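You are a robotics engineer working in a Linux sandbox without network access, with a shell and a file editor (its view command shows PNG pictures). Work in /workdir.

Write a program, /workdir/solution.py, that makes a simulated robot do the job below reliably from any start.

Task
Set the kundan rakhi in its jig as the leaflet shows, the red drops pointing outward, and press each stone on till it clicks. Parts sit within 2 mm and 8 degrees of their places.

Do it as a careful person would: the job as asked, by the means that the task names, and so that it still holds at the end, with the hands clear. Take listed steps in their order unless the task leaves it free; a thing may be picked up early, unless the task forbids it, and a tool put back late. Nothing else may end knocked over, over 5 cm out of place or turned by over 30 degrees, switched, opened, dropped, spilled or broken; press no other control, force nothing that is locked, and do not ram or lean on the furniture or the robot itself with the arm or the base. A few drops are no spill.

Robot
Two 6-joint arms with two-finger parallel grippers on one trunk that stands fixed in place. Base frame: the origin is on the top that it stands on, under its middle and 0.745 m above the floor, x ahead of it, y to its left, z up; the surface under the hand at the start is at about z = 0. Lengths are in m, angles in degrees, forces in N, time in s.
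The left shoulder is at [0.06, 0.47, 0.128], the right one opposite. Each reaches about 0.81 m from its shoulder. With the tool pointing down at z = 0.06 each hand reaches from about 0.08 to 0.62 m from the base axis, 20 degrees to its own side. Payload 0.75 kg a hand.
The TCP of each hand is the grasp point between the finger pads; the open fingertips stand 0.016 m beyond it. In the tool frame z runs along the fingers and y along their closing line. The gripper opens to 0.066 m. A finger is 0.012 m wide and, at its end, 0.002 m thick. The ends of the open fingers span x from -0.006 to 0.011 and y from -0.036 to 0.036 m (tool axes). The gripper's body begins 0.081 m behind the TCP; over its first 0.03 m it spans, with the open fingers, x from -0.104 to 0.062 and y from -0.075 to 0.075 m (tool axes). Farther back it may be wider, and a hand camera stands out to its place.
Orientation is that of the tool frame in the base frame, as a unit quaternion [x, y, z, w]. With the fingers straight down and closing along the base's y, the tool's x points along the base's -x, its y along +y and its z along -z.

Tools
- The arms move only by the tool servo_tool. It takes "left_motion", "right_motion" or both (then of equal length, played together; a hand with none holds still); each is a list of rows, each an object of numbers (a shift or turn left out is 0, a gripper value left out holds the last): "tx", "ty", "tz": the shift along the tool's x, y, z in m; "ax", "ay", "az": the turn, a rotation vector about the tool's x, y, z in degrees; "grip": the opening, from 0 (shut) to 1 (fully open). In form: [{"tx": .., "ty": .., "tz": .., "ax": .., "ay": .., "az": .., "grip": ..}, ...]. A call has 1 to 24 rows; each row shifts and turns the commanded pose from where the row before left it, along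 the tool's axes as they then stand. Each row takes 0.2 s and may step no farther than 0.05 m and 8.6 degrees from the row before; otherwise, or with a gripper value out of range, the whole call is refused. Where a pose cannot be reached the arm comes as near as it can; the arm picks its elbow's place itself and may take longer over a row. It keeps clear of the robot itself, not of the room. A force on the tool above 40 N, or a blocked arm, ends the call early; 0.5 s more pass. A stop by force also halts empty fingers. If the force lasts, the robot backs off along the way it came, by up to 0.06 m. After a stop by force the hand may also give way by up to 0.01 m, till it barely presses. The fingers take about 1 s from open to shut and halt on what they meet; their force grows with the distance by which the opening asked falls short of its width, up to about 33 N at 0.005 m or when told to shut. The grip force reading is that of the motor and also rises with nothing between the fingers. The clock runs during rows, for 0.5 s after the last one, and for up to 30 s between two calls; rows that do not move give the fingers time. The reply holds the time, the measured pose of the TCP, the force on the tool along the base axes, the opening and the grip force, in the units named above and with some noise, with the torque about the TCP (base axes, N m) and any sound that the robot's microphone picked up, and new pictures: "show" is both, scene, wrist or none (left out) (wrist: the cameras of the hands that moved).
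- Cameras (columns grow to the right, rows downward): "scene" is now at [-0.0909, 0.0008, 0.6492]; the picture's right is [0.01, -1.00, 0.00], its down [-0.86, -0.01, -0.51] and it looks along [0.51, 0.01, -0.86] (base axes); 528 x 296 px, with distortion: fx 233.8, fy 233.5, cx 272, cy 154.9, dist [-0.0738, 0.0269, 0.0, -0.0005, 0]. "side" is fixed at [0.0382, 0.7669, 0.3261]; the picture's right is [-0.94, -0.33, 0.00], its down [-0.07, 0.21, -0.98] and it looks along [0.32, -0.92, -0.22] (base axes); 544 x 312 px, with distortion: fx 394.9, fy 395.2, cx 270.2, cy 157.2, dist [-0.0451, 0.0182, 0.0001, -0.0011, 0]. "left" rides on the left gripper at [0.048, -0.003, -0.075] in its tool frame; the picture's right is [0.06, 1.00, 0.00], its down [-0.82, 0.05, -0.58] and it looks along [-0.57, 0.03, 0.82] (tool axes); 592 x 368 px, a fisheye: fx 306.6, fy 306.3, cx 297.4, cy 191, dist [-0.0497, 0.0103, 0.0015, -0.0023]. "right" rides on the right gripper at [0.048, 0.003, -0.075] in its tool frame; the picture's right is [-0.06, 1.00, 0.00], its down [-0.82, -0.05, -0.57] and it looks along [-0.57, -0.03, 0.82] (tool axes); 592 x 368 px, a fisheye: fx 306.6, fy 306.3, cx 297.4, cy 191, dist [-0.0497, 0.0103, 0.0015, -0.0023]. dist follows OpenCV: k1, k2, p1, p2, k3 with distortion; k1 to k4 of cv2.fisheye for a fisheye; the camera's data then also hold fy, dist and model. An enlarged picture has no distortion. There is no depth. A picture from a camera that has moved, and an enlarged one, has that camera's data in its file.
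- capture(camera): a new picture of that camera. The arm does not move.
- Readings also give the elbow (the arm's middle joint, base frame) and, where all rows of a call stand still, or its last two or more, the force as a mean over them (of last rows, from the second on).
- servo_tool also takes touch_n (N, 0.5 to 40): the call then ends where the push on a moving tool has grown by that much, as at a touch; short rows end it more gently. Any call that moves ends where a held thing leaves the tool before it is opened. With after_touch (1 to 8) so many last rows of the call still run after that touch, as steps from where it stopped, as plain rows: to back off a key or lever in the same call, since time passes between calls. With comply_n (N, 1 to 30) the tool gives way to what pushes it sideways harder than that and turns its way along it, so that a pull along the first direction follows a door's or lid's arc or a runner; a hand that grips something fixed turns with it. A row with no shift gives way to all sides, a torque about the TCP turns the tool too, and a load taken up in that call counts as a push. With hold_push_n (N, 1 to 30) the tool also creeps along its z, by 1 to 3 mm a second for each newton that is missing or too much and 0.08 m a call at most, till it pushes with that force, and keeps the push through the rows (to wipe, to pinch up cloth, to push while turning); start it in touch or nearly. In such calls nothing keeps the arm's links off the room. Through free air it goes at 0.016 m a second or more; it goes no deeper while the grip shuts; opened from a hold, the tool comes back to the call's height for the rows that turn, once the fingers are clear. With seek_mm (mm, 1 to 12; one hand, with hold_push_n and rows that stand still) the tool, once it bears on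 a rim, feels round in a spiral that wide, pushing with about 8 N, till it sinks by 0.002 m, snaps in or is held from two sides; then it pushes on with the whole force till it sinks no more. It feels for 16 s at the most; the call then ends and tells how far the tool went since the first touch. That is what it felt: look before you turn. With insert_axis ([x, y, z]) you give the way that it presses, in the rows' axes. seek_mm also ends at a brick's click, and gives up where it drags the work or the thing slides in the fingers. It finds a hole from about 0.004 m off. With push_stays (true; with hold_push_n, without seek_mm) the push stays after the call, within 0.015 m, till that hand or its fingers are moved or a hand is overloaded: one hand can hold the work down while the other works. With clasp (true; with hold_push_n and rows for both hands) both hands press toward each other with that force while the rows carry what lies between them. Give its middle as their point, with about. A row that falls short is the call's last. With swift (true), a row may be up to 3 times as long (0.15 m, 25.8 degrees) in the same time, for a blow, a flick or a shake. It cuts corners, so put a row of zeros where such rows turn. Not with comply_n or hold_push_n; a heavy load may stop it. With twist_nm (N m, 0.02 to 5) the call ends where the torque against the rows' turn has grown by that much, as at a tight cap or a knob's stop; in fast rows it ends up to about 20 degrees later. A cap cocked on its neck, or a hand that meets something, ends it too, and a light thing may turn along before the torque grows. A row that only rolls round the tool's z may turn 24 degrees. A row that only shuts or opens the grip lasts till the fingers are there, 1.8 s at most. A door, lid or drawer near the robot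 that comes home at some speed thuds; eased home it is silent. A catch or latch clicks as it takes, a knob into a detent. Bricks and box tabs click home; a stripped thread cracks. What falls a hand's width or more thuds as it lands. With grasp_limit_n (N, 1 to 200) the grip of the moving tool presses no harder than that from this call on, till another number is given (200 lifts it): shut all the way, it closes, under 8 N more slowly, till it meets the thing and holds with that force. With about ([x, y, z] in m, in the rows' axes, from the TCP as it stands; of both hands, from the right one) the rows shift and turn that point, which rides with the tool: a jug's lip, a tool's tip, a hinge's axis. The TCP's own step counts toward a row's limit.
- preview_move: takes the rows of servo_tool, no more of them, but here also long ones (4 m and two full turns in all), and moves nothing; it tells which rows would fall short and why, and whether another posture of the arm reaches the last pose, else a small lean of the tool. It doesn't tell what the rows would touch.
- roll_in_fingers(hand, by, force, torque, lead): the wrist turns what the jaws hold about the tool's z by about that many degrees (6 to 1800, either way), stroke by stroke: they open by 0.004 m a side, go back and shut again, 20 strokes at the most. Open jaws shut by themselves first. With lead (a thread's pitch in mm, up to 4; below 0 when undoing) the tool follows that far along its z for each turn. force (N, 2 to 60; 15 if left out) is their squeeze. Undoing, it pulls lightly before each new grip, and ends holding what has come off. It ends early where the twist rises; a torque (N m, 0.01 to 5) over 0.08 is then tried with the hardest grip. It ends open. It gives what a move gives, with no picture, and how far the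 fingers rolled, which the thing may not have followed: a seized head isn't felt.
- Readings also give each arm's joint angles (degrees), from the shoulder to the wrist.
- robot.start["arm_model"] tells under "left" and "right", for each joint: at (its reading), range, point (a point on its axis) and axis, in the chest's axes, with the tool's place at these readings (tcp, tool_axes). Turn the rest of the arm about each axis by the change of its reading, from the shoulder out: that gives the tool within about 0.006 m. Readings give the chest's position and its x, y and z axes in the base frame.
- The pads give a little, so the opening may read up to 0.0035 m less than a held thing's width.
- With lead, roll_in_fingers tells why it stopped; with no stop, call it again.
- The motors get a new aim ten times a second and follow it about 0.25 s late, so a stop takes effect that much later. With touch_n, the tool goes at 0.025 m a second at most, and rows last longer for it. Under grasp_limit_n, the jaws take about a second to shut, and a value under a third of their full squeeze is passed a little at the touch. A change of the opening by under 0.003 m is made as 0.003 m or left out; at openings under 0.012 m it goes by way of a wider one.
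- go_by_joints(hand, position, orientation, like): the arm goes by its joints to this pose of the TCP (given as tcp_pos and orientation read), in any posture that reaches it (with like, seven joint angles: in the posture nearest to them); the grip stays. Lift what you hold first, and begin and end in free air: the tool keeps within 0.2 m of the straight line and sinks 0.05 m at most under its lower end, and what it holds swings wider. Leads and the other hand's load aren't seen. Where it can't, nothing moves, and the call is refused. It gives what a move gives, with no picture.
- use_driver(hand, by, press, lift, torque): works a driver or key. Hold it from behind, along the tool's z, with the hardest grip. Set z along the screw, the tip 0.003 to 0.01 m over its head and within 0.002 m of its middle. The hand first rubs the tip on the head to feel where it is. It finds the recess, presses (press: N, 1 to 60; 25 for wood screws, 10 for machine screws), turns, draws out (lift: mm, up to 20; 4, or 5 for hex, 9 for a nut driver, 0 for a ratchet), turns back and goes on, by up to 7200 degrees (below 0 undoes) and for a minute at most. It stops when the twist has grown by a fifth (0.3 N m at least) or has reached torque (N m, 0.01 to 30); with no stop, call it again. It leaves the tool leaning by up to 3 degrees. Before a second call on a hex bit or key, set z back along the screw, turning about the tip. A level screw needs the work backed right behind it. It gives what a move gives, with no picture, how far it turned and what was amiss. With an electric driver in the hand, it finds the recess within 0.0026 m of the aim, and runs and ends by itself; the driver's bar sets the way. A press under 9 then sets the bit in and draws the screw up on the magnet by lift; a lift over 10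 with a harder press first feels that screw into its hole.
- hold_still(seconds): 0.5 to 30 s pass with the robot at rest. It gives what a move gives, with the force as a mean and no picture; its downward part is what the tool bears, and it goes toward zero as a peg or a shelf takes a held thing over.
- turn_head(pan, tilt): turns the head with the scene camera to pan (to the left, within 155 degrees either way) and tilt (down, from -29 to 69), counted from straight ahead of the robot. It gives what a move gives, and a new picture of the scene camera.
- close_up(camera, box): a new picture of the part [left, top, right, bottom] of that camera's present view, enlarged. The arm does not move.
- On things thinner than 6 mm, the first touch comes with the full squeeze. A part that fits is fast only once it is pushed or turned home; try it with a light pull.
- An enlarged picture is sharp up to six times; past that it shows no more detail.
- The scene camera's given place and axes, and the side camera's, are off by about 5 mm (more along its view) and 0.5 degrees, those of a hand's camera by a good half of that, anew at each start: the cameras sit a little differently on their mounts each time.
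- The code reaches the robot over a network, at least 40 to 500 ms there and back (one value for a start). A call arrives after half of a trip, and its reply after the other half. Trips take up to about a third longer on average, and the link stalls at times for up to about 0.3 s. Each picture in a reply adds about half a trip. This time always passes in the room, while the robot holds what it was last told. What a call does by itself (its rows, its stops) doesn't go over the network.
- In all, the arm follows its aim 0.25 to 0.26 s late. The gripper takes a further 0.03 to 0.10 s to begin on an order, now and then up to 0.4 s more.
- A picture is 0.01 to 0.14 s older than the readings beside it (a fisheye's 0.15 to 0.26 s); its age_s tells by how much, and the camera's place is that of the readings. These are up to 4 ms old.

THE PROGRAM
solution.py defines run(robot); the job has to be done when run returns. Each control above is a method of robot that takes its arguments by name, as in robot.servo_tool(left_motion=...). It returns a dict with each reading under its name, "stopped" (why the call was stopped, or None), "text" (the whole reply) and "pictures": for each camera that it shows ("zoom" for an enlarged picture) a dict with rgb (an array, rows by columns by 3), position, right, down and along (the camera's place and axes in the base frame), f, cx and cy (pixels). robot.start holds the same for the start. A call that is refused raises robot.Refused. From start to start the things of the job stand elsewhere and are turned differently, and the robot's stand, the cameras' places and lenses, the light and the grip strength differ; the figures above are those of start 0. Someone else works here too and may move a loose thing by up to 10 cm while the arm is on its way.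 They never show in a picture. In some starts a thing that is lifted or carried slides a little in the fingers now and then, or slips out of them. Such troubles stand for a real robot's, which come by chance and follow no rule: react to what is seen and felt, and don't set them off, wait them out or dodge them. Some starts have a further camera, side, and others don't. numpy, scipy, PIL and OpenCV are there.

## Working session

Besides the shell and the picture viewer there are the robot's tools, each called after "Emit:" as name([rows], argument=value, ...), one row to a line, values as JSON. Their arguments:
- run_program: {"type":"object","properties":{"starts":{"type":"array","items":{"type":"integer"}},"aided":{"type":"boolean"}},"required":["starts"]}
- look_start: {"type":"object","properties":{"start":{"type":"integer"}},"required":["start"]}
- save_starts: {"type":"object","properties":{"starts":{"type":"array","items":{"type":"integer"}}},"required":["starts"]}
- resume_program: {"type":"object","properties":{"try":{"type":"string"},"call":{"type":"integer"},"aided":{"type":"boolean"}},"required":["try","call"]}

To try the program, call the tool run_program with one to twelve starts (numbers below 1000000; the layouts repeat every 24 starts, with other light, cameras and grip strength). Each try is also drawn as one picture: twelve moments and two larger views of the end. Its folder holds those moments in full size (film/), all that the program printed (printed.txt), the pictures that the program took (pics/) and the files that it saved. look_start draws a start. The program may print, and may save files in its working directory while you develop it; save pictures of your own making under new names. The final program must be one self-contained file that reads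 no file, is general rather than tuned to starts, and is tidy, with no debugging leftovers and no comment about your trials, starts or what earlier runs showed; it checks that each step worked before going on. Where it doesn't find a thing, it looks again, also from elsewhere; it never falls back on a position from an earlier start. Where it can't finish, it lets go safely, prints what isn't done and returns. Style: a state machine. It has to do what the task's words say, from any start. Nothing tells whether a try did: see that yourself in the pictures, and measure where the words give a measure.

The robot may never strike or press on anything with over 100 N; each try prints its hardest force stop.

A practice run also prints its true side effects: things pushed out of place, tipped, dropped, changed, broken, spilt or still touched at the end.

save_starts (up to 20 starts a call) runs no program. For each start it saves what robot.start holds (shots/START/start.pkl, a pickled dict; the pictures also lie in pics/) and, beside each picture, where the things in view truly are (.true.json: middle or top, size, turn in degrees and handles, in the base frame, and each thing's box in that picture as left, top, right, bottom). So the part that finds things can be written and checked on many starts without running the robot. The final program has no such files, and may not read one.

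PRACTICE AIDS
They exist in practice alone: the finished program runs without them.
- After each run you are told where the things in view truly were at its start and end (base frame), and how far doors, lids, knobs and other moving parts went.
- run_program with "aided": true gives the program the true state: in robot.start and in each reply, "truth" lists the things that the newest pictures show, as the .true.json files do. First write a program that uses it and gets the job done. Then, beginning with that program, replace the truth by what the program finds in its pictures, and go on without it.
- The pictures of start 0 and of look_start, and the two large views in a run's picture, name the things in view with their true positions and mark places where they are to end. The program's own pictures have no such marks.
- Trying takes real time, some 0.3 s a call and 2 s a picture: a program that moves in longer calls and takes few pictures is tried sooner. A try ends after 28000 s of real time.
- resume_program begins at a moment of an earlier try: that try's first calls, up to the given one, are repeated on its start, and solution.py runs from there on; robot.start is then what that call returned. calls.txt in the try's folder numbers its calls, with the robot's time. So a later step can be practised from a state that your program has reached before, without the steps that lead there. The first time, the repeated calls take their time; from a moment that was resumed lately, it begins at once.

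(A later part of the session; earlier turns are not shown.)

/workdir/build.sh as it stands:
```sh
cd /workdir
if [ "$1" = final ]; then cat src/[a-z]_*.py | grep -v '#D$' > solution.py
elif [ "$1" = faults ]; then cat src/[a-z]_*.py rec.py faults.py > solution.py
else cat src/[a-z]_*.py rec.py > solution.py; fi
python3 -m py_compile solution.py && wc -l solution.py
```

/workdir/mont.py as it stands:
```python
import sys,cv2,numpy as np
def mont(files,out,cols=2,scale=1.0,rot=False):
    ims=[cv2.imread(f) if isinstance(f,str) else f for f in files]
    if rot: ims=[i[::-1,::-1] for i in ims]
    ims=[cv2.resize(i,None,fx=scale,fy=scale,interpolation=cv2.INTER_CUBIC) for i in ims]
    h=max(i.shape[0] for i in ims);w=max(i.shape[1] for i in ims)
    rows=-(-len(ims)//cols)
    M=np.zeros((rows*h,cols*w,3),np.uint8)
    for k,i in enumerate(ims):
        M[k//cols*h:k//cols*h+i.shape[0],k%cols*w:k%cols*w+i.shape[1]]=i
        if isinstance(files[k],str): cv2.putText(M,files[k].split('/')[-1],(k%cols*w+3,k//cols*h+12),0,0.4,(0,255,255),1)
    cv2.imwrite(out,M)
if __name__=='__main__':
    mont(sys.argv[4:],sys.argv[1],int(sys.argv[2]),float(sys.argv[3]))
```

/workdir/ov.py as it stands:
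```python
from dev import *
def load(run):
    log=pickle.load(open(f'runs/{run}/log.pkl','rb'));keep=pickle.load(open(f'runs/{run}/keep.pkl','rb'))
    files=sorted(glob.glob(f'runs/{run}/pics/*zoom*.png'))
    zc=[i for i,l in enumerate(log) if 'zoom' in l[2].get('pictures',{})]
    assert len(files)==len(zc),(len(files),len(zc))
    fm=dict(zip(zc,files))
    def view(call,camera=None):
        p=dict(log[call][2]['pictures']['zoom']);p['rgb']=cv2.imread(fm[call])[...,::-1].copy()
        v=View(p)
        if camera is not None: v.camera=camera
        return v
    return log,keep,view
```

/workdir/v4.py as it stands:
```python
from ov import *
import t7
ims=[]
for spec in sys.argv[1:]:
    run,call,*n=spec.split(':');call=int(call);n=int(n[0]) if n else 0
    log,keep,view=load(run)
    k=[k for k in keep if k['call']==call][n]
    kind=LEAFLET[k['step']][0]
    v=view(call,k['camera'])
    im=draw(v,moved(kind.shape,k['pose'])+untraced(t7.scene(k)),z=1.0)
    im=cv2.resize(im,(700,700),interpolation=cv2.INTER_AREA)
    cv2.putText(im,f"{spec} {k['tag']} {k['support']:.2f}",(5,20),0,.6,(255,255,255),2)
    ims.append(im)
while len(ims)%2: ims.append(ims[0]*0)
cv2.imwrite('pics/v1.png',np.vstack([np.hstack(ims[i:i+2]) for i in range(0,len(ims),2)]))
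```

```bash
cd /workdir && df -h . | tail -1 && sh build.sh && grep -n "STOP_AT =\|^RESUME" solution.py && cat dev.py t7.py t8.py
```

```text
/dev/vda        252G  1.9G   80G   3% /
1454 solution.py
1407:RESUME = None
1408:STOP_AT = 99
import sys,glob,json,pickle,time,os
import numpy as np,cv2
from mont import mont
from plot import plot
np.set_printoptions(precision=2,suppress=True,linewidth=200)
for _f in sorted(glob.glob('/workdir/src/[a-z]_*.py')): exec(compile(open(_f).read(),_f,'exec'))
def draw(view,solids,ground='mat',z=1.0,reach=3):
    o=outline_of(view,solids,ground)
    im=cv2.resize(np.clip(255*(view.colour/255)**.75,0,255).astype(np.uint8)[...,::-1],None,fx=z,fy=z,interpolation=cv2.INTER_CUBIC)
    if len(o.pixels)==0: return im
    d,w=edges_near(view,o,reach)
    for k,u in enumerate(o.pixels):
        col=(0,255,0) if (w[k]>0 and abs(d[k])<1.5) else (255,80,0)
        cv2.circle(im,tuple(np.round(((u+.5)*z-.5)*4).astype(int)),4,col,-1,cv2.LINE_AA,2)
    return im
def deg(v): return np.r_[v[:3],np.degrees(v[3:])]
from ov import *
import dev, an21
def scene(k,withrakhi=True):
    built=[s for kk,se in LEAFLET[:k['step']] for s in moved(kk.shape if kk.is_stone else untraced(kk.shape),se)]
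    return moved(finger_shape(k['width']),k['tool'])+moved(BACKING+built,k['backing'])
def refit(k,view,cov,guess=None,reach=3):
    kind=LEAFLET[k['step']][0]
    return find_shape(view(k['call'],k['camera']),kind.shape,k['guess'] if guess is None else guess,cov,reach,around=scene(k))
runs='023_start0 023_start8 024_start1 024_start13 024_start4 024_start8'.split()
if __name__=='__main__':
  for run in runs:
    log,keep,view=load(run)
    for step in range(4):
        ks=[k for k in keep if k['step']==step]
        held=[k for k in ks if 'held' in k['tag']][:3]
        if not held: continue
        takes=[k for k in ks if k['tag'].startswith('take') and k['call']<held[0]['call']][-2:]
        g=inverse(held[0]['tool'])@held[0]['guess']
        for eb in (0.01,1.0):
            dev.EDGE_BIAS=eb;s=''
            for k in takes:
                f=refit(k,view,spread(2,(0.5,0.5,3)));s+=' t%5.1f(%.2f)'%(f.pose[2,3]-k['backing'][2,3]+7,f.support)
            for k in held:
                f=refit(k,view,spread(1,(2,2,20)),k['tool']@g);s+=' | %5.1f %5.1f %5.1f (%.2f) b%s'%(*((inverse(k['tool'])@f.pose)-g)[:3,3],f.support,np.round(dev.LAST_BIAS[[0,3]],1))
            print(run[4:],step,eb,s)
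from ov import *
import t7, sys
for run in sys.argv[1:]:
    try: log,keep,view=load(run)
    except Exception as e: print(run,'skip',repr(e)[:50]); continue
    for k in keep:
        if k['kind'] is None: continue
        kind=LEAFLET[k['step']][0]
        if k['tag'].endswith('held') and kind.is_stone:
            cov=spread(1,(2,2,20)); hs=range(-36,37,6); reach=3
        elif k['tag'].endswith('seated'):
            cov=spread((2, 2, 0.15), (0.3, 0.3, 20)); hs=range(-36,37,6) if kind.is_stone else (-8,-4,0,4,8); reach=4
        else: continue
        v=view(k['call'],k['camera']); ar=t7.scene(k)
        b=find_shape(v,kind.shape,k['guess'],cov,reach,headings=hs,around=ar)
        d=inverse(k['pose'])@b.pose
        h=wrapped(heading(inverse(k['guess'])@b.pose),kind.period)
        if abs(wrapped(heading(d),kind.period))>3 or np.linalg.norm(d[:3,3])>0.8 or abs(h)>8:
            print(run,k['call'],k['tag'],kind.name,'old %5.1f %.2f %3d | new %5.1f %.2f %3d'%(heading(inverse(k['guess'])@k['pose']),k['support'],k['edges'],h,b.support,b.edges),d[:3,3],flush=True)
```

Emit:
run_program(starts=[139,165,204,301,314,327,340,353,366,379,392,405])

```text
start 139: the program ran to its end; ended at 871 s after 519 calls; force stops 0; side effects: none; picture: runs/032_start139/film.png
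truly, at the start (base frame, m): crystal border middle [0.385, 0.045, 0.023], turned -90.0 degrees; ball chain border middle [0.303, 0.12, 0.023], turned -90.0 degrees; ruby border middle [0.385, 0.12, 0.023], turned -90.0 degrees; centre tile middle [0.315, 0.047, 0.022], turned -90.0 degrees; drop stone middle [0.408, -0.195, 0.024], turned 0.0 degrees; drop stone middle [0.408, -0.275, 0.024], turned 0.0 degrees; drop stone middle [0.364, -0.235, 0.024], turned 0.0 degrees; drop stone middle [0.32, -0.315, 0.024], turned 0.0 degrees; round stone middle [0.405, -0.235, 0.024], turned -90.0 degrees; round stone middle [0.361, -0.315, 0.024], turned -90.0 degrees; round stone middle [0.317, -0.195, 0.024], turned -90.0 degrees; round stone middle [0.317, -0.275, 0.024], turned -90.0 degrees; round stone middle [0.361, -0.275, 0.024], turned -90.0 degrees; rakhi tie middle [0.255, 0.019, 0.014]; rakhi backing middle [0.298, -0.085, 0.034], turned -90.0 degrees; rakhi board middle [0.323, -0.085, 0.014], turned -90.0 degrees
truly, at the end (base frame, m): crystal border middle [0.298, -0.085, 0.03], turned -44.0 degrees; ball chain border middle [0.298, -0.085, 0.033], turned -44.0 degrees; ruby border middle [0.298, -0.085, 0.036], turned 46.0 degrees; centre tile middle [0.298, -0.085, 0.038], turned -45.0 degrees; drop stone middle [0.276, -0.107, 0.031], turned -135.0 degrees; drop stone middle [0.319, -0.063, 0.031], turned 46.0 degrees; drop stone middle [0.276, -0.064, 0.031], turned 135.0 degrees; drop stone middle [0.32, -0.107, 0.031], turned -44.0 degrees; round stone middle [0.261, -0.086, 0.031], turned -90.0 degrees; round stone middle [0.298, -0.123, 0.031], turned -45.0 degrees; round stone middle [0.335, -0.085, 0.031], turned -133.0 degrees; round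 stone middle [0.298, -0.048, 0.031], turned -44.0 degrees; round stone middle [0.298, -0.085, 0.044], turned -90.0 degrees; orange t-shirt middle [0.321, 0.354, 0.032], its own corners (two of the hem, then the upper outer ends) [[0.242, 0.35, 0.001], [0.314, 0.358, 0.001], [0.37, 0.256, 0.001], [0.266, 0.431, 0.001]], the middle of its top edge [0.405, 0.332, 0.005], 20% lying open; rakhi tie middle [0.257, -0.188, 0.014]; rakhi backing middle [0.298, -0.085, 0.034], turned -90.0 degrees
Step 3: stopped in row 13 (left hand): the held thing left the tool; the commanded pose is now the measured one

start 165: the program ran to its end; ended at 655 s after 563 calls; force stops 0; side effects: none; picture: runs/032_start165/film.png
truly, at the start (base frame, m): crystal border middle [0.385, 0.145, 0.023], turned -90.0 degrees; ball chain border middle [0.303, 0.22, 0.023], turned -90.0 degrees; ruby border middle [0.385, 0.22, 0.023], turned -90.0 degrees; centre tile middle [0.315, 0.147, 0.022], turned -90.0 degrees; drop stone middle [0.408, -0.095, 0.024], turned 0.0 degrees; drop stone middle [0.408, -0.175, 0.024], turned 0.0 degrees; drop stone middle [0.364, -0.135, 0.024], turned 0.0 degrees; drop stone middle [0.32, -0.215, 0.024], turned 0.0 degrees; round stone middle [0.405, -0.135, 0.024], turned -90.0 degrees; round stone middle [0.361, -0.215, 0.024], turned -90.0 degrees; round stone middle [0.317, -0.095, 0.024], turned -90.0 degrees; round stone middle [0.317, -0.175, 0.024], turned -90.0 degrees; round stone middle [0.361, -0.175, 0.024], turned -90.0 degrees; rakhi backing middle [0.298, 0.015, 0.034], turned -90.0 degrees; rakhi tie middle [0.255, 0.119, 0.014]; rakhi board middle [0.323, 0.015, 0.014], turned -90.0 degrees
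truly, at the end (base frame, m): crystal border middle [0.297, 0.015, 0.03], turned -42.0 degrees; ball chain border middle [0.297, 0.015, 0.033], turned -42.0 degrees; ruby border middle [0.297, 0.015, 0.036], turned -132.0 degrees; centre tile middle [0.297, 0.015, 0.038], turned -42.0 degrees; drop stone middle [0.274, 0.036, 0.031], turned 138.0 degrees; drop stone middle [0.318, 0.037, 0.031], turned 48.0 degrees; drop stone middle [0.276, -0.008, 0.031], turned -133.0 degrees; drop stone middle [0.32, -0.006, 0.031], turned -42.0 degrees; round stone middle [0.296, 0.052, 0.031], turned -43.0 degrees; round stone middle [0.26, 0.013, 0.031], turned -134.0 degrees; round stone middle [0.298, -0.022, 0.031], turned -43.0 degrees; round stone middle [0.334, 0.016, 0.031], turned -133.0 degrees; round stone middle [0.297, 0.015, 0.044], turned -131.0 degrees; orange t-shirt middle [0.321, 0.455, 0.032], its own corners (two of the hem, then the upper outer ends) [[0.242, 0.45, 0.001], [0.314, 0.458, 0.001], [0.37, 0.356, 0.001], [0.266, 0.531, 0.001]], the middle of its top edge [0.405, 0.432, 0.005], 20% lying open; rakhi tie middle [0.255, 0.119, 0.014]
Step 2: the ball chain border does not go over its step

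start 204: the program ran to its end; ended at 763 s after 575 calls; force stops 0; side effects: none; picture: runs/032_start204/film.png
truly, at the start (base frame, m): crystal border middle [0.385, 0.195, 0.023], turned -90.0 degrees; ball chain border middle [0.303, 0.27, 0.023], turned -90.0 degrees; ruby border middle [0.385, 0.27, 0.023], turned -90.0 degrees; centre tile middle [0.315, 0.197, 0.022], turned -90.0 degrees; drop stone middle [0.408, -0.045, 0.024], turned 0.0 degrees; drop stone middle [0.408, -0.125, 0.024], turned 0.0 degrees; drop stone middle [0.364, -0.085, 0.024], turned 0.0 degrees; drop stone middle [0.32, -0.165, 0.024], turned 0.0 degrees; round stone middle [0.405, -0.085, 0.024], turned -90.0 degrees; round stone middle [0.361, -0.165, 0.024], turned -90.0 degrees; round stone middle [0.317, -0.045, 0.024], turned -90.0 degrees; round stone middle [0.317, -0.125, 0.024], turned -90.0 degrees; round stone middle [0.361, -0.125, 0.024], turned -90.0 degrees; rakhi tie middle [0.258, -0.037, 0.014]; rakhi tie middle [0.255, 0.169, 0.014]; rakhi backing middle [0.298, 0.065, 0.034], turned -90.0 degrees
truly, at the end (base frame, m): crystal border middle [0.298, 0.064, 0.03], turned -133.0 degrees; ball chain border middle [0.298, 0.064, 0.033], turned -133.0 degrees; ruby border middle [0.298, 0.064, 0.036], turned -133.0 degrees; centre tile middle [0.297, 0.064, 0.038], turned -42.0 degrees; drop stone middle [0.277, 0.042, 0.031], turned -132.0 degrees; drop stone middle [0.319, 0.087, 0.031], turned 47.0 degrees; drop stone middle [0.275, 0.085, 0.031], turned 138.0 degrees; drop stone middle [0.32, 0.043, 0.031], turned -44.0 degrees; round stone middle [0.261, 0.063, 0.031], turned -1.0 degrees; round stone middle [0.297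, 0.101, 0.031], turned -43.0 degrees; round stone middle [0.335, 0.065, 0.031], turned -43.0 degrees; round stone middle [0.299, 0.027, 0.031], turned -43.0 degrees; round stone middle [0.298, 0.064, 0.044], turned -88.0 degrees; orange t-shirt middle [0.321, 0.505, 0.032], its own corners (two of the hem, then the upper outer ends) [[0.242, 0.5, 0.001], [0.314, 0.508, 0.001], [0.37, 0.406, 0.001], [0.266, 0.581, 0.001]], the middle of its top edge [0.405, 0.482, 0.005], 20% lying open; rakhi tie middle [0.255, 0.168, 0.014]

start 301: the program ran to its end; ended at 632 s after 503 calls; force stops 0; side effects: none; picture: runs/032_start301/film.png
truly, at the start (base frame, m): crystal border middle [0.435, -0.005, 0.023], turned -90.0 degrees; ball chain border middle [0.353, 0.07, 0.023], turned -90.0 degrees; ruby border middle [0.435, 0.07, 0.023], turned -90.0 degrees; centre tile middle [0.365, -0.003, 0.022], turned -90.0 degrees; drop stone middle [0.458, -0.245, 0.024], turned 0.0 degrees; drop stone middle [0.458, -0.325, 0.024], turned 0.0 degrees; drop stone middle [0.414, -0.285, 0.024], turned 0.0 degrees; drop stone middle [0.37, -0.365, 0.024], turned 0.0 degrees; round stone middle [0.367, -0.245, 0.024], turned -90.0 degrees; round stone middle [0.367, -0.325, 0.024], turned -90.0 degrees; round stone middle [0.411, -0.325, 0.024], turned -90.0 degrees; orange t-shirt middle [0.371, 0.305, 0.032], its own corners (two of the hem, then the upper outer ends) [[0.292, 0.3, 0.001], [0.364, 0.308, 0.001], [0.42, 0.206, 0.001], [0.316, 0.381, 0.001]], the middle of its top edge [0.455, 0.282, 0.005], 20% lying open; rakhi tie middle [0.308, -0.237, 0.014]; rakhi backing middle [0.348, -0.135, 0.034], turned -90.0 degrees; rakhi board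 middle [0.373, -0.135, 0.014], turned -90.0 degrees; rakhi tie middle [0.305, -0.031, 0.014]
truly, at the end (base frame, m): crystal border middle [0.347, -0.135, 0.03], turned -131.0 degrees; ball chain border middle [0.347, -0.135, 0.033], turned -131.0 degrees; ruby border middle [0.347, -0.135, 0.036], turned 48.0 degrees; centre tile middle [0.347, -0.135, 0.038], turned -132.0 degrees; drop stone middle [0.327, -0.158, 0.031], turned -133.0 degrees; drop stone middle [0.324, -0.114, 0.031], turned 138.0 degrees; drop stone middle [0.37, -0.156, 0.031], turned -41.0 degrees; drop stone middle [0.368, -0.112, 0.031], turned 49.0 degrees; round stone middle [0.31, -0.137, 0.031], turned -90.0 degrees; round stone middle [0.349, -0.172, 0.031], turned 3.0 degrees; round stone middle [0.384, -0.133, 0.031], turned -130.0 degrees; round stone middle [0.345, -0.098, 0.031], turned -42.0 degrees; round stone middle [0.347, -0.135, 0.044], turned -86.0 degrees; orange t-shirt middle [0.371, 0.305, 0.032], its own corners (two of the hem, then the upper outer ends) [[0.292, 0.3, 0.001], [0.364, 0.308, 0.001], [0.42, 0.206, 0.001], [0.316, 0.381, 0.001]], the middle of its top edge [0.455, 0.282, 0.005], 20% lying open; rakhi tie middle [0.308, -0.237, 0.014]; rakhi backing middle [0.347, -0.135, 0.034], turned -87.0 degrees

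start 314: the program ran to its end; ended at 656 s after 528 calls; force stops 0; side effects: none; picture: runs/032_start314/film.png
truly, at the start (base frame, m): crystal border middle [0.385, 0.195, 0.023], turned -90.0 degrees; ball chain border middle [0.303, 0.27, 0.023], turned -90.0 degrees; ruby border middle [0.385, 0.27, 0.023], turned -90.0 degrees; centre tile middle [0.315, 0.197, 0.022], turned -90.0 degrees; drop stone middle [0.408, -0.045, 0.024], turned 0.0 degrees; drop stone middle [0.408, -0.125, 0.024], turned 0.0 degrees; drop stone middle [0.364, -0.085, 0.024], turned 0.0 degrees; drop stone middle [0.32, -0.165, 0.024], turned 0.0 degrees; round stone middle [0.405, -0.085, 0.024], turned -90.0 degrees; round stone middle [0.361, -0.165, 0.024], turned -90.0 degrees; round stone middle [0.317, -0.045, 0.024], turned -90.0 degrees; round stone middle [0.317, -0.125, 0.024], turned -90.0 degrees; round stone middle [0.361, -0.125, 0.024], turned -90.0 degrees; rakhi tie middle [0.255, 0.169, 0.014]; rakhi backing middle [0.298, 0.065, 0.034], turned -90.0 degrees; rakhi board middle [0.323, 0.065, 0.014], turned -90.0 degrees
truly, at the end (base frame, m): crystal border middle [0.297, 0.064, 0.03], turned -132.0 degrees; ball chain border middle [0.298, 0.065, 0.033], turned -131.0 degrees; ruby border middle [0.298, 0.065, 0.036], turned -131.0 degrees; centre tile middle [0.298, 0.065, 0.038], turned -131.0 degrees; drop stone middle [0.277, 0.041, 0.031], turned -131.0 degrees; drop stone middle [0.318, 0.087, 0.031], turned 49.0 degrees; drop stone middle [0.274, 0.084, 0.031], turned 140.0 degrees; drop stone middle [0.321, 0.044, 0.031], turned -41.0 degrees; round stone middle [0.261, 0.062, 0.031], turned 3.0 degrees; round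 stone middle [0.295, 0.101, 0.031], turned -42.0 degrees; round stone middle [0.335, 0.067, 0.031], turned -42.0 degrees; round stone middle [0.3, 0.027, 0.031], turned -40.0 degrees; round stone middle [0.298, 0.064, 0.044], turned -86.0 degrees; orange t-shirt middle [0.321, 0.504, 0.032], its own corners (two of the hem, then the upper outer ends) [[0.242, 0.5, 0.001], [0.314, 0.508, 0.001], [0.37, 0.406, 0.001], [0.266, 0.581, 0.001]], the middle of its top edge [0.405, 0.482, 0.005], 20% lying open; rakhi tie middle [0.255, 0.168, 0.014]

start 327: the program ran to its end; ended at 687 s after 522 calls; force stops 0; side effects: none; picture: runs/032_start327/film.png
truly, at the start (base frame, m): crystal border middle [0.385, 0.045, 0.023], turned -90.0 degrees; ball chain border middle [0.303, 0.12, 0.023], turned -90.0 degrees; ruby border middle [0.385, 0.12, 0.023], turned -90.0 degrees; centre tile middle [0.315, 0.047, 0.022], turned -90.0 degrees; drop stone middle [0.408, -0.195, 0.024], turned 0.0 degrees; drop stone middle [0.408, -0.275, 0.024], turned 0.0 degrees; drop stone middle [0.364, -0.235, 0.024], turned 0.0 degrees; drop stone middle [0.32, -0.315, 0.024], turned 0.0 degrees; round stone middle [0.405, -0.235, 0.024], turned -90.0 degrees; round stone middle [0.361, -0.315, 0.024], turned -90.0 degrees; round stone middle [0.317, -0.195, 0.024], turned -90.0 degrees; round stone middle [0.317, -0.275, 0.024], turned -90.0 degrees; round stone middle [0.361, -0.275, 0.024], turned -90.0 degrees; orange t-shirt middle [0.321, 0.355, 0.032], its own corners (two of the hem, then the upper outer ends) [[0.242, 0.35, 0.001], [0.314, 0.358, 0.001], [0.37, 0.256, 0.001], [0.266, 0.431, 0.001]], the middle of its top edge [0.405, 0.332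, 0.005], 20% lying open; rakhi tie middle [0.258, -0.187, 0.014]; rakhi backing middle [0.298, -0.085, 0.034], turned -90.0 degrees
truly, at the end (base frame, m): crystal border middle [0.298, -0.085, 0.03], turned -49.0 degrees; ball chain border middle [0.298, -0.085, 0.033], turned -49.0 degrees; ruby border middle [0.298, -0.085, 0.036], turned -49.0 degrees; centre tile middle [0.298, -0.085, 0.038], turned -49.0 degrees; drop stone middle [0.275, -0.106, 0.031], turned -139.0 degrees; drop stone middle [0.321, -0.065, 0.031], turned 42.0 degrees; drop stone middle [0.278, -0.062, 0.031], turned 130.0 degrees; drop stone middle [0.319, -0.109, 0.031], turned -48.0 degrees; round stone middle [0.261, -0.083, 0.031], turned -94.0 degrees; round stone middle [0.301, -0.048, 0.031], turned -48.0 degrees; round stone middle [0.296, -0.122, 0.031], turned -49.0 degrees; round stone middle [0.335, -0.088, 0.031], turned -136.0 degrees; round stone middle [0.298, -0.085, 0.044], turned -93.0 degrees; orange t-shirt middle [0.321, 0.355, 0.032], its own corners (two of the hem, then the upper outer ends) [[0.242, 0.35, 0.001], [0.314, 0.358, 0.001], [0.37, 0.256, 0.001], [0.266, 0.431, 0.001]], the middle of its top edge [0.405, 0.332, 0.005], 20% lying open; rakhi tie middle [0.257, -0.188, 0.014]

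start 340: the program ran to its end; ended at 642 s after 582 calls; force stops 0; side effects: none; picture: runs/032_start340/film.png
truly, at the start (base frame, m): crystal border middle [0.335, -0.005, 0.023], turned -90.0 degrees; ball chain border middle [0.253, 0.07, 0.023], turned -90.0 degrees; ruby border middle [0.335, 0.07, 0.023], turned -90.0 degrees; centre tile middle [0.265, -0.003, 0.022], turned -90.0 degrees; drop stone middle [0.358, -0.245, 0.024], turned 0.0 degrees; drop stone middle [0.358, -0.325, 0.024], turned 0.0 degrees; drop stone middle [0.314, -0.285, 0.024], turned 0.0 degrees; drop stone middle [0.27, -0.365, 0.024], turned 0.0 degrees; round stone middle [0.355, -0.285, 0.024], turned -90.0 degrees; round stone middle [0.311, -0.365, 0.024], turned -90.0 degrees; round stone middle [0.267, -0.245, 0.024], turned -90.0 degrees; round stone middle [0.267, -0.325, 0.024], turned -90.0 degrees; round stone middle [0.311, -0.325, 0.024], turned -90.0 degrees; orange t-shirt middle [0.271, 0.304, 0.032], its own corners (two of the hem, then the upper outer ends) [[0.192, 0.3, 0.001], [0.264, 0.308, 0.001], [0.32, 0.206, 0.001], [0.216, 0.381, 0.001]], the middle of its top edge [0.355, 0.282, 0.005], 20% lying open; rakhi tie middle [0.208, -0.238, 0.014]; rakhi backing middle [0.248, -0.135, 0.034], turned -90.0 degrees
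truly, at the end (base frame, m): crystal border middle [0.247, -0.136, 0.03], turned -137.0 degrees; ball chain border middle [0.247, -0.136, 0.033], turned -137.0 degrees; ruby border middle [0.247, -0.136, 0.036], turned -137.0 degrees; centre tile middle [0.247, -0.136, 0.038], turned -138.0 degrees; drop stone middle [0.225, -0.156, 0.031], turned -139.0 degrees; drop stone middle [0.268, -0.159, 0.031], turned -47.0 degrees; drop stone middle [0.227, -0.113, 0.031], turned 133.0 degrees; drop stone middle [0.27, -0.115, 0.031], turned 44.0 degrees; round stone middle [0.21, -0.134, 0.031], turned -93.0 degrees; round stone middle [0.246, -0.173, 0.031], turned -47.0 degrees; round stone middle [0.285, -0.138, 0.031], turned -135.0 degrees; round stone middle [0.25, -0.099, 0.031], turned -48.0 degrees; round stone middle [0.248, -0.136, 0.044], turned -93.0 degrees; orange t-shirt middle [0.271, 0.304, 0.032], its own corners (two of the hem, then the upper outer ends) [[0.192, 0.3, 0.001], [0.264, 0.308, 0.001], [0.32, 0.206, 0.001], [0.216, 0.381, 0.001]], the middle of its top edge [0.355, 0.282, 0.005], 20% lying open; rakhi tie middle [0.207, -0.238, 0.014]; rakhi backing middle [0.248, -0.136, 0.034], turned -93.0 degrees
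Step 2: the ball chain border does not sit in its place
Step 2: the ball chain border is not between the fingers

start 353: the program ran to its end; ended at 646 s after 557 calls; force stops 0; side effects: none; picture: runs/032_start353/film.png
truly, at the start (base frame, m): crystal border middle [0.335, -0.005, 0.023], turned -90.0 degrees; ball chain border middle [0.253, 0.07, 0.023], turned -90.0 degrees; ruby border middle [0.335, 0.07, 0.023], turned -90.0 degrees; centre tile middle [0.265, -0.003, 0.022], turned -90.0 degrees; drop stone middle [0.358, -0.245, 0.024], turned 0.0 degrees; drop stone middle [0.358, -0.325, 0.024], turned 0.0 degrees; drop stone middle [0.314, -0.285, 0.024], turned 0.0 degrees; drop stone middle [0.27, -0.365, 0.024], turned 0.0 degrees; round stone middle [0.355, -0.285, 0.024], turned -90.0 degrees; round stone middle [0.311, -0.365, 0.024], turned -90.0 degrees; round stone middle [0.267, -0.245, 0.024], turned -90.0 degrees; round stone middle [0.267, -0.325, 0.024], turned -90.0 degrees; round stone middle [0.311, -0.325, 0.024], turned -90.0 degrees; orange t-shirt middle [0.271, 0.304, 0.032], its own corners (two of the hem, then the upper outer ends) [[0.192, 0.3, 0.001], [0.264, 0.308, 0.001], [0.32, 0.206, 0.001], [0.216, 0.381, 0.001]], the middle of its top edge [0.355, 0.282, 0.005], 20% lying open; rakhi leaflet middle [0.528, -0.198, 0.133], turned -93.0 degrees; rakhi tie middle [0.208, -0.238, 0.014]
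truly, at the end (base frame, m): crystal border middle [0.249, -0.135, 0.03], turned -135.0 degrees; ball chain border middle [0.249, -0.135, 0.033], turned -135.0 degrees; ruby border middle [0.249, -0.135, 0.036], turned -135.0 degrees; centre tile middle [0.249, -0.135, 0.038], turned -135.0 degrees; drop stone middle [0.227, -0.157, 0.031], turned -135.0 degrees; drop stone middle [0.227, -0.113, 0.031], turned 135.0 degrees; drop stone middle [0.271, -0.157, 0.031], turned -44.0 degrees; drop stone middle [0.27, -0.113, 0.031], turned 46.0 degrees; round stone middle [0.212, -0.135, 0.031], turned -89.0 degrees; round stone middle [0.249, -0.172, 0.031], turned -46.0 degrees; round stone middle [0.286, -0.135, 0.031], turned -133.0 degrees; round stone middle [0.249, -0.098, 0.031], turned -46.0 degrees; round stone middle [0.249, -0.135, 0.044], turned -89.0 degrees; orange t-shirt middle [0.271, 0.304, 0.032], its own corners (two of the hem, then the upper outer ends) [[0.192, 0.3, 0.001], [0.264, 0.308, 0.001], [0.32, 0.206, 0.001], [0.216, 0.381, 0.001]], the middle of its top edge [0.355, 0.282, 0.005], 20% lying open; rakhi tie middle [0.208, -0.237, 0.014]; rakhi leaflet middle [0.528, -0.198, 0.133], turned -93.0 degrees

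start 366: the program ran to its end; ended at 752 s after 532 calls; force stops 0; side effects: none; picture: runs/032_start366/film.png
truly, at the start (base frame, m): crystal border middle [0.385, 0.095, 0.023], turned -90.0 degrees; ball chain border middle [0.303, 0.17, 0.023], turned -90.0 degrees; ruby border middle [0.385, 0.17, 0.023], turned -90.0 degrees; centre tile middle [0.315, 0.097, 0.022], turned -90.0 degrees; drop stone middle [0.408, -0.145, 0.024], turned 0.0 degrees; drop stone middle [0.408, -0.225, 0.024], turned 0.0 degrees; drop stone middle [0.364, -0.185, 0.024], turned 0.0 degrees; drop stone middle [0.32, -0.265, 0.024], turned 0.0 degrees; round stone middle [0.405, -0.185, 0.024], turned -90.0 degrees; round stone middle [0.361, -0.265, 0.024], turned -90.0 degrees; round stone middle [0.317, -0.145, 0.024], turned -90.0 degrees; round stone middle [0.317, -0.225, 0.024], turned -90.0 degrees; round stone middle [0.361, -0.225, 0.024], turned -90.0 degrees; rakhi backing middle [0.298, -0.035, 0.034], turned -90.0 degrees; rakhi tie middle [0.255, 0.069, 0.014]; rakhi board middle [0.323, -0.035, 0.014], turned -90.0 degrees
truly, at the end (base frame, m): crystal border middle [0.297, -0.035, 0.03], turned -43.0 degrees; ball chain border middle [0.297, -0.035, 0.033], turned -44.0 degrees; ruby border middle [0.297, -0.035, 0.036], turned -133.0 degrees; centre tile middle [0.297, -0.035, 0.038], turned -44.0 degrees; drop stone middle [0.275, -0.014, 0.031], turned 137.0 degrees; drop stone middle [0.319, -0.013, 0.031], turned 47.0 degrees; drop stone middle [0.276, -0.058, 0.031], turned -133.0 degrees; drop stone middle [0.32, -0.056, 0.031], turned -43.0 degrees; round stone middle [0.26, -0.036, 0.031], turned -90.0 degrees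; round stone middle [0.298, -0.072, 0.031], turned -43.0 degrees; round stone middle [0.296, 0.002, 0.031], turned -44.0 degrees; round stone middle [0.334, -0.034, 0.031], turned -134.0 degrees; round stone middle [0.297, -0.035, 0.044], turned -89.0 degrees; orange t-shirt middle [0.321, 0.404, 0.032], its own corners (two of the hem, then the upper outer ends) [[0.242, 0.4, 0.001], [0.314, 0.408, 0.001], [0.37, 0.306, 0.001], [0.266, 0.481, 0.001]], the middle of its top edge [0.405, 0.382, 0.005], 20% lying open; rakhi tie middle [0.258, -0.137, 0.014]

start 379: the program ran to its end; ended at 676 s after 532 calls; force stops 0; side effects: none; picture: runs/032_start379/film.png
truly, at the start (base frame, m): crystal border middle [0.385, 0.045, 0.023], turned -90.0 degrees; ball chain border middle [0.303, 0.12, 0.023], turned -90.0 degrees; ruby border middle [0.385, 0.12, 0.023], turned -90.0 degrees; centre tile middle [0.315, 0.047, 0.022], turned -90.0 degrees; drop stone middle [0.408, -0.195, 0.024], turned 0.0 degrees; drop stone middle [0.408, -0.275, 0.024], turned 0.0 degrees; drop stone middle [0.364, -0.235, 0.024], turned 0.0 degrees; drop stone middle [0.32, -0.315, 0.024], turned 0.0 degrees; round stone middle [0.405, -0.235, 0.024], turned -90.0 degrees; round stone middle [0.361, -0.315, 0.024], turned -90.0 degrees; round stone middle [0.317, -0.195, 0.024], turned -90.0 degrees; round stone middle [0.317, -0.275, 0.024], turned -90.0 degrees; round stone middle [0.361, -0.275, 0.024], turned -90.0 degrees; rakhi tie middle [0.255, 0.019, 0.014]; rakhi backing middle [0.298, -0.085, 0.034], turned -90.0 degrees; rakhi board middle [0.323, -0.085, 0.014], turned -90.0 degrees
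truly, at the end (base frame, m): crystal border middle [0.298, -0.086, 0.03], turned -46.0 degrees; ball chain border middle [0.298, -0.086, 0.033], turned -46.0 degrees; ruby border middle [0.298, -0.086, 0.036], turned -46.0 degrees; centre tile middle [0.298, -0.085, 0.038], turned -45.0 degrees; drop stone middle [0.276, -0.107, 0.031], turned -136.0 degrees; drop stone middle [0.32, -0.065, 0.031], turned 44.0 degrees; drop stone middle [0.277, -0.064, 0.031], turned 134.0 degrees; drop stone middle [0.319, -0.108, 0.031], turned -46.0 degrees; round stone middle [0.261, -0.085, 0.031], turned -92.0 degrees; round stone middle [0.297, -0.123, 0.031], turned -46.0 degrees; round stone middle [0.335, -0.087, 0.031], turned -135.0 degrees; round stone middle [0.299, -0.049, 0.031], turned -46.0 degrees; round stone middle [0.298, -0.086, 0.044], turned -90.0 degrees; orange t-shirt middle [0.321, 0.354, 0.032], its own corners (two of the hem, then the upper outer ends) [[0.242, 0.35, 0.001], [0.314, 0.358, 0.001], [0.37, 0.256, 0.001], [0.266, 0.431, 0.001]], the middle of its top edge [0.405, 0.332, 0.005], 20% lying open; rakhi tie middle [0.257, -0.188, 0.014]; rakhi backing middle [0.298, -0.086, 0.034], turned -92.0 degrees

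start 392: the program ran to its end; ended at 587 s after 501 calls; force stops 0; side effects: none; picture: runs/032_start392/film.png
truly, at the start (base frame, m): crystal border middle [0.435, -0.005, 0.023], turned -90.0 degrees; ball chain border middle [0.353, 0.07, 0.023], turned -90.0 degrees; ruby border middle [0.435, 0.07, 0.023], turned -90.0 degrees; centre tile middle [0.365, -0.003, 0.022], turned -90.0 degrees; drop stone middle [0.458, -0.245, 0.024], turned 0.0 degrees; drop stone middle [0.458, -0.325, 0.024], turned 0.0 degrees; drop stone middle [0.414, -0.285, 0.024], turned 0.0 degrees; drop stone middle [0.37, -0.365, 0.024], turned 0.0 degrees; round stone middle [0.455, -0.285, 0.024], turned -90.0 degrees; round stone middle [0.411, -0.365, 0.024], turned -90.0 degrees; round stone middle [0.367, -0.245, 0.024], turned -90.0 degrees; round stone middle [0.367, -0.325, 0.024], turned -90.0 degrees; round stone middle [0.411, -0.325, 0.024], turned -90.0 degrees; orange t-shirt middle [0.371, 0.305, 0.032], its own corners (two of the hem, then the upper outer ends) [[0.292, 0.3, 0.001], [0.364, 0.308, 0.001], [0.42, 0.206, 0.001], [0.316, 0.381, 0.001]], the middle of its top edge [0.455, 0.282, 0.005], 20% lying open; rakhi tie middle [0.308, -0.237, 0.014]
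truly, at the end (base frame, m): crystal border middle [0.348, -0.136, 0.03], turned -135.0 degrees; ball chain border middle [0.348, -0.136, 0.033], turned -136.0 degrees; ruby border middle [0.348, -0.136, 0.036], turned 44.0 degrees; centre tile middle [0.348, -0.136, 0.038], turned -136.0 degrees; drop stone middle [0.326, -0.157, 0.031], turned -135.0 degrees; drop stone middle [0.326, -0.114, 0.031], turned 134.0 degrees; drop stone middle [0.37, -0.158, 0.031], turned -45.0 degrees; drop stone middle [0.37, -0.114, 0.031], turned 45.0 degrees; round stone middle [0.311, -0.135, 0.031], turned -47.0 degrees; round stone middle [0.348, -0.098, 0.031], turned 1.0 degrees; round stone middle [0.385, -0.136, 0.031], turned -134.0 degrees; round stone middle [0.348, -0.173, 0.031], turned -46.0 degrees; round stone middle [0.348, -0.136, 0.044], turned -90.0 degrees; orange t-shirt middle [0.371, 0.305, 0.032], its own corners (two of the hem, then the upper outer ends) [[0.292, 0.3, 0.001], [0.364, 0.308, 0.001], [0.42, 0.206, 0.001], [0.316, 0.381, 0.001]], the middle of its top edge [0.455, 0.282, 0.005], 20% lying open; rakhi tie middle [0.307, -0.238, 0.014]; rakhi backing middle [0.348, -0.136, 0.034], turned -90.0 degrees

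start 405: the program ran to its end; ended at 650 s after 554 calls; force stops 0; side effects: none; picture: runs/032_start405/film.png
truly, at the start (base frame, m): crystal border middle [0.385, 0.145, 0.023], turned -90.0 degrees; ball chain border middle [0.303, 0.22, 0.023], turned -90.0 degrees; ruby border middle [0.385, 0.22, 0.023], turned -90.0 degrees; centre tile middle [0.315, 0.147, 0.022], turned -90.0 degrees; drop stone middle [0.408, -0.095, 0.024], turned 0.0 degrees; drop stone middle [0.408, -0.175, 0.024], turned 0.0 degrees; drop stone middle [0.364, -0.135, 0.024], turned 0.0 degrees; drop stone middle [0.32, -0.215, 0.024], turned 0.0 degrees; round stone middle [0.405, -0.135, 0.024], turned -90.0 degrees; round stone middle [0.361, -0.215, 0.024], turned -90.0 degrees; round stone middle [0.317, -0.095, 0.024], turned -90.0 degrees; round stone middle [0.317, -0.175, 0.024], turned -90.0 degrees; round stone middle [0.361, -0.175, 0.024], turned -90.0 degrees; rakhi backing middle [0.298, 0.015, 0.034], turned -90.0 degrees; rakhi tie middle [0.255, 0.119, 0.014]; rakhi board middle [0.323, 0.015, 0.014], turned -90.0 degrees
truly, at the end (base frame, m): crystal border middle [0.297, 0.015, 0.03], turned -44.0 degrees; ball chain border middle [0.297, 0.014, 0.033], turned -44.0 degrees; ruby border middle [0.297, 0.015, 0.036], turned -134.0 degrees; centre tile middle [0.297, 0.015, 0.038], turned -44.0 degrees; drop stone middle [0.275, 0.036, 0.031], turned 136.0 degrees; drop stone middle [0.319, 0.037, 0.031], turned 46.0 degrees; drop stone middle [0.276, -0.007, 0.031], turned -134.0 degrees; drop stone middle [0.319, -0.007, 0.031], turned -45.0 degrees; round stone middle [0.26, 0.014, 0.031], turned -92.0 degrees; round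 stone middle [0.297, 0.052, 0.031], turned -45.0 degrees; round stone middle [0.298, -0.023, 0.031], turned -45.0 degrees; round stone middle [0.335, 0.015, 0.031], turned -134.0 degrees; round stone middle [0.297, 0.015, 0.044], turned -134.0 degrees; orange t-shirt middle [0.321, 0.454, 0.032], its own corners (two of the hem, then the upper outer ends) [[0.242, 0.45, 0.001], [0.314, 0.458, 0.001], [0.37, 0.356, 0.001], [0.266, 0.531, 0.001]], the middle of its top edge [0.405, 0.432, 0.005], 20% lying open; rakhi tie middle [0.255, 0.118, 0.014]
```

```bash
cd /workdir && cat > keep.sh <<'E'
cd /workdir
for d in runs/$1*; do n=$(basename $d); mkdir -p data/$n; cp -n $d/pics/*zoom*.png data/$n/; done
du -sh data
E
sh keep.sh 032; sed -i "s#runs/{run}/pics/\*zoom\*.png#data/{run}/*zoom*.png#" ov.py; for s in 139 165 340; do echo == $s; grep -n -B12 -A14 SETBACK runs/032_start$s/notes.txt | cut -c1-170 | head -90; done
```

```text
686M	data
== 139
79-[108 190s]    inspect/seated [ 0.26 -0.03 -0.   -0.06  0.07 -0.53] 0.57 159
80-[108 190s]    SEATED [0.27 0.53]
81-[108 190s] choose 2 ruby border
82-[108 190s]   plan left 2.4 0.0 [387.29 123.48  21.24] tilt 16
83-[108 190s] locate 2 ruby border
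84-[110 196s]    locate [-3.29  0.86 -0.23  0.    0.03 -0.02] 0.88 367
85-[110 196s] take 2 ruby border
86-[112 199s]    take/correct_part [-0.09 -0.3  -0.34 -0.4   0.22 -0.06] 0.8 640
87-[117 207s]   settled 1 [-0.36 -0.46 -0.56] [-0.08 -0.21  0.46] 446
88-[118 207s]    take/correct_part [ 0.02  0.15 -0.18 -0.15  0.33 -0.11] 0.73 563
89-[119 210s]    width -1.4 sunk -0.6
90-[119 210s] bring 2 ruby border
91:[121 216s] SETBACK stopped in row 13 (left hand): the held thing left the tool; the commanded pose is now the measured one
92-[121 216s] recover 2 ruby border
93-[124 221s] locate 2 ruby border
94-[126 224s]    locate [15.87  4.31 -0.26 -0.05 -0.   -5.14] 0.13 51
95-[128 227s]    locate [27.58 23.49 -0.72 -0.01  0.17 84.88] 0.67 137
96-[128 227s] take 2 ruby border
97-[130 234s]    take/correct_part [-0.09  0.02  0.55  0.14  0.02 -0.08] 0.74 589
98-[133 239s]   settled 1 [ 0.11 -0.63 -0.95] [ 0.08  0.69 -0.04] 559
99-[134 239s]    take/correct_part [-0.03 -0.36  0.69  0.01 -0.03 -0.11] 0.71 545
100-[135 242s]    width -1.2 sunk -0.2
101-[135 242s] bring 2 ruby border
102-[139 250s]    bring/held [ 0.01  0.77 -0.21  0.35  0.08  0.28] 0.72 418
103-[140 250s]    bring/backing [-0.2  -0.28 -0.15  0.05  0.21 -0.02] 0.9 227
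104-[143 257s]   settled 1 [0.82 0.61 1.  ] [0.12 0.52 0.03] 566
105-[144 257s]    bring/held [ 0.23 -0.37 -0.5  -0.26 -0.03 -0.18] 0.67 410
== 165
66-[90 129s]      creep [ 0.33 -0.29  4.7 ] 0.5
67-[91 130s]      creep [-0.23 -0.03  2.81] -0.3
68-[92 131s]      creep [-0.11 -0.25  1.92] 1.1
69-[93 132s]      creep [-0.02 -0.37  1.61] 1.4
70-[94 132s]      creep [-0.34  0.07  1.61] -0.5
71-[95 133s]      creep [-0.34  0.07  1.61] 0.1
72-[96 134s]      creep [-0.34  0.07  1.61] 1.0
73-[97 135s]      creep [-0.34  0.07  1.61] 0.9
74-[98 136s]      creep [-0.24 -0.03  1.61] 2.1
75-[99 136s]      creep [ 0.42 -1.03  1.61] 2.6
76-[100 137s]      creep [ 0.5  -1.26  1.6 ] 3.8
77-[100 137s]    lowered [-0.54 -1.24  3.1  -0.29  0.18 -0.07] 3.8
78:[100 137s] SETBACK the ball chain border does not go over its step
79-[100 137s] recover 1 ball chain border
80-[100 137s] bring 1 ball chain border
81-[103 139s]    bring/held [ 0.33 -0.24 -0.24 -1.47  0.22 -0.18] 0.64 260
82-[104 139s]    bring/backing [ 0.28 -0.    0.27 -0.07  0.36  0.05] 0.88 223
83-[108 144s]   settled 1 [ 0.13 -1.53  6.9 ] [-0.33  0.41  0.61] 535
84-[109 144s]    bring/held [-0.18  0.46  0.95  1.5  -0.49  0.16] 0.68 253
85-[109 144s]    hover [-0.11  0.77  6.58  0.85 -0.51  0.11]
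86-[109 144s] lower 1 ball chain border
87-[109 144s]      creep [-0.59  0.47  5.08] 2.8
88-[110 145s]      creep [-0.33 -0.22  4.91] 2.8
89-[111 146s]      creep [ 0.19 -0.86  4.7 ] 3.0
90-[112 147s]      creep [-0.13 -0.59  3.1 ] 3.1
91-[113 148s]      creep [-0.55  0.21  0.5 ] 2.3
92-[113 148s]    lowered [-0.24  0.54  2.    0.49 -0.35  0.09] 2.3
== 340
68-[125 160s] lower 1 ball chain border
69-[125 160s]      creep [-0.07 -0.06  5.18] 3.9
70-[126 161s]      creep [-0.31  0.16  2.96] 3.9
71-[127 161s]      creep [-0.04  0.28  2.45] 5.8
72-[128 162s]      creep [-0.26  0.34  1.46] 8.0
73-[128 162s]    lowered [-0.42  0.05  2.96  0.08  0.05 -0.11] 8.0
74-[128 162s] release 1 ball chain border
75-[131 166s] inspect 1 ball chain border
76-[132 166s]    inspect/seated/backing [ 0.38 -0.42 -0.32 -0.17 -0.05  0.38] 0.83 271
77-[133 166s]    inspect/seated [ 0.48 -0.02  0.    0.08  0.    0.06] 0.35 112
78-[135 168s]    inspect/seated/backing [-0.24  0.06  0.15 -0.18  0.06 -0.15] 0.89 245
79-[136 168s]    inspect/seated [-0.13 -0.15  0.06  0.1  -0.23  0.17] 0.37 96
80:[136 168s] SETBACK the ball chain border does not sit in its place
81-[136 168s] recover 1 ball chain border
82-[136 168s] locate 1 ball chain border
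83-[138 171s]    locate [ 3.56 -0.51  0.7   0.43  0.03  0.36] 0.53 137
84-[138 171s] take 1 ball chain border
85-[140 176s]    take/correct_part [ 0. -0.  0.  0.  0.  0.] 0.0 0
86:[140 176s] SETBACK the ball chain border is not between the fingers
87-[140 176s] recover 1 ball chain border
88-[140 176s] locate 1 ball chain border
89-[142 179s]    locate [-9.83 -5.29  0.63 -0.02  0.04 -0.05] 0.25 71
90-[144 181s]    locate [-6.97 -7.39 -0.03 -0.01  0.08 -0.28] 0.34 70
91-[144 181s]    locate [-3.66 -6.33  5.04  0.23  0.48 -0.17] 0.54 104
92-[144 181s]    locate [-6.06 -5.8   0.68 -0.02  0.   -0.83] 0.41 85
93-[144 181s]    locate [-4.24 -6.33  2.57  0.21  0.02 -0.07] 0.54 104
94-[144 181s]    locate [-4.78 -6.33  0.3   0.15 -0.66 -0.17] 0.55 114
95-[144 181s]    locate [-5.32 -6.48 -2.21 -1.2   0.13 90.25] 0.61 122
96-[144 181s]    locate [-3.23 -9.22 -0.12  0.01 -0.04 -0.12] 0.28 56
97-[144 181s] take 1 ball chain border
98-[146 190s]    take/correct_part [ 0.27  0.69 -1.87 -0.11  0.74 -0.24] 0.49 180
99-[150 195s]   settled 1 [-0.29  0.22 -0.87] [ 0.56 -0.23  0.03] 421
100-[151 195s]    take/correct_part [-0.66  0.23  1.78  0.04 -0.14  0.12] 0.43 166
```

View /workdir/runs/032_start340/film.png

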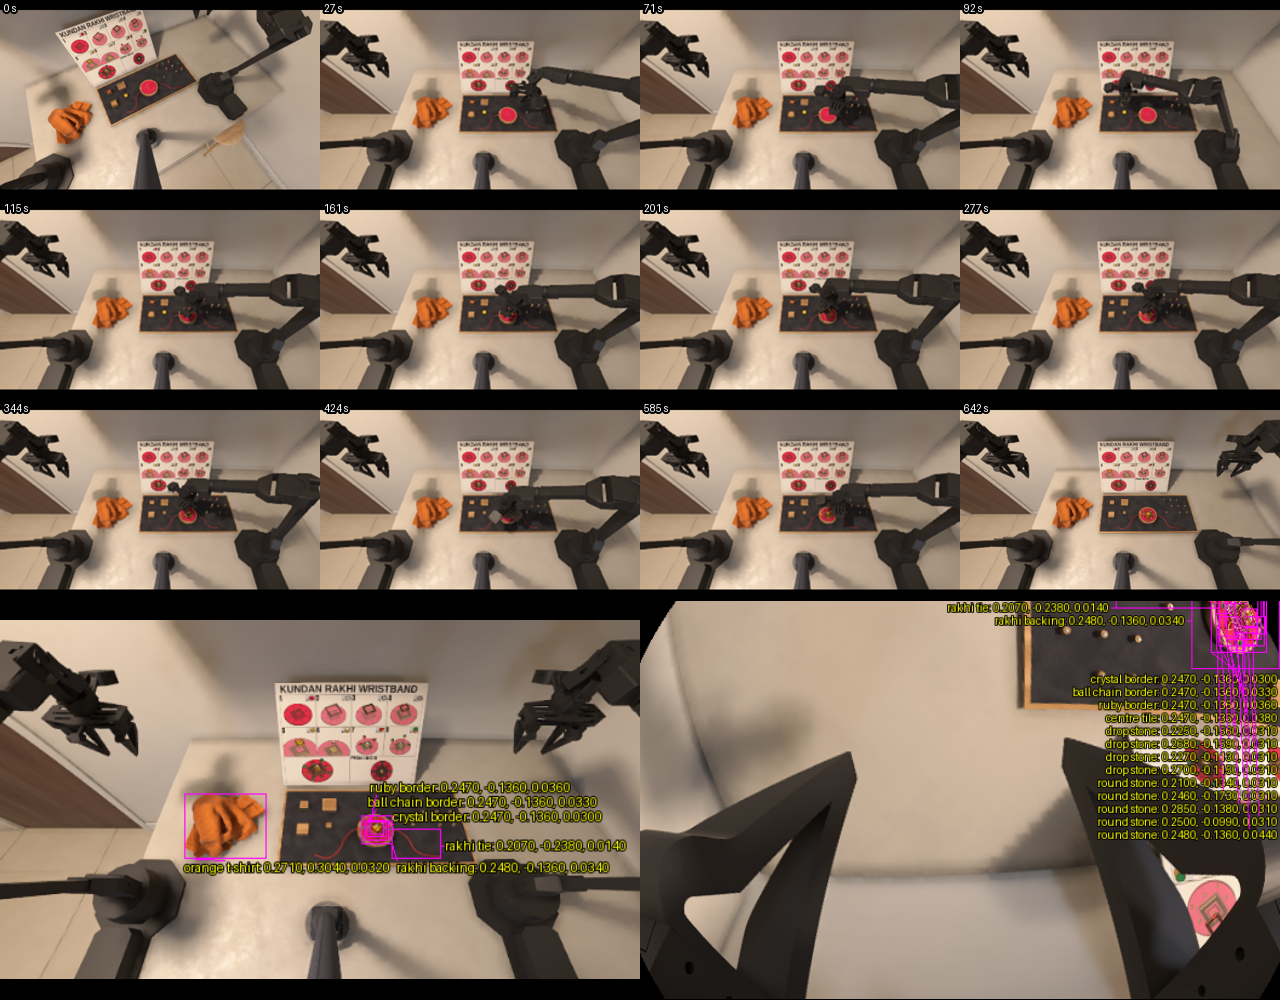

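```bash
cd /workdir && for d in runs/032*; do echo $d $(awk '/inspect 1 ball/{f=1} /choose 2/{f=0} f&&/inspect\/seated \[/{print $1, $(NF-1), $NF}' $d/notes.txt); done; python3 v4.py 032_start340:133 032_start340:136 032_start139:108 032_start340:151
```

```text
runs/032_start139 [108 0.57 159
runs/032_start165 [119 0.55 155
runs/032_start204 [94 0.49 143
runs/032_start301 [117 0.63 178
runs/032_start314 [97 0.64 182
runs/032_start327 [103 0.47 158
runs/032_start340 [133 0.35 112 [136 0.37 96 [170 0.34 136 [173 0.47 148
runs/032_start353 [121 0.43 115
runs/032_start366 [104 0.58 180
runs/032_start379 [120 0.46 103
runs/032_start392 [108 0.6 162
runs/032_start405 [100 0.6 204
```

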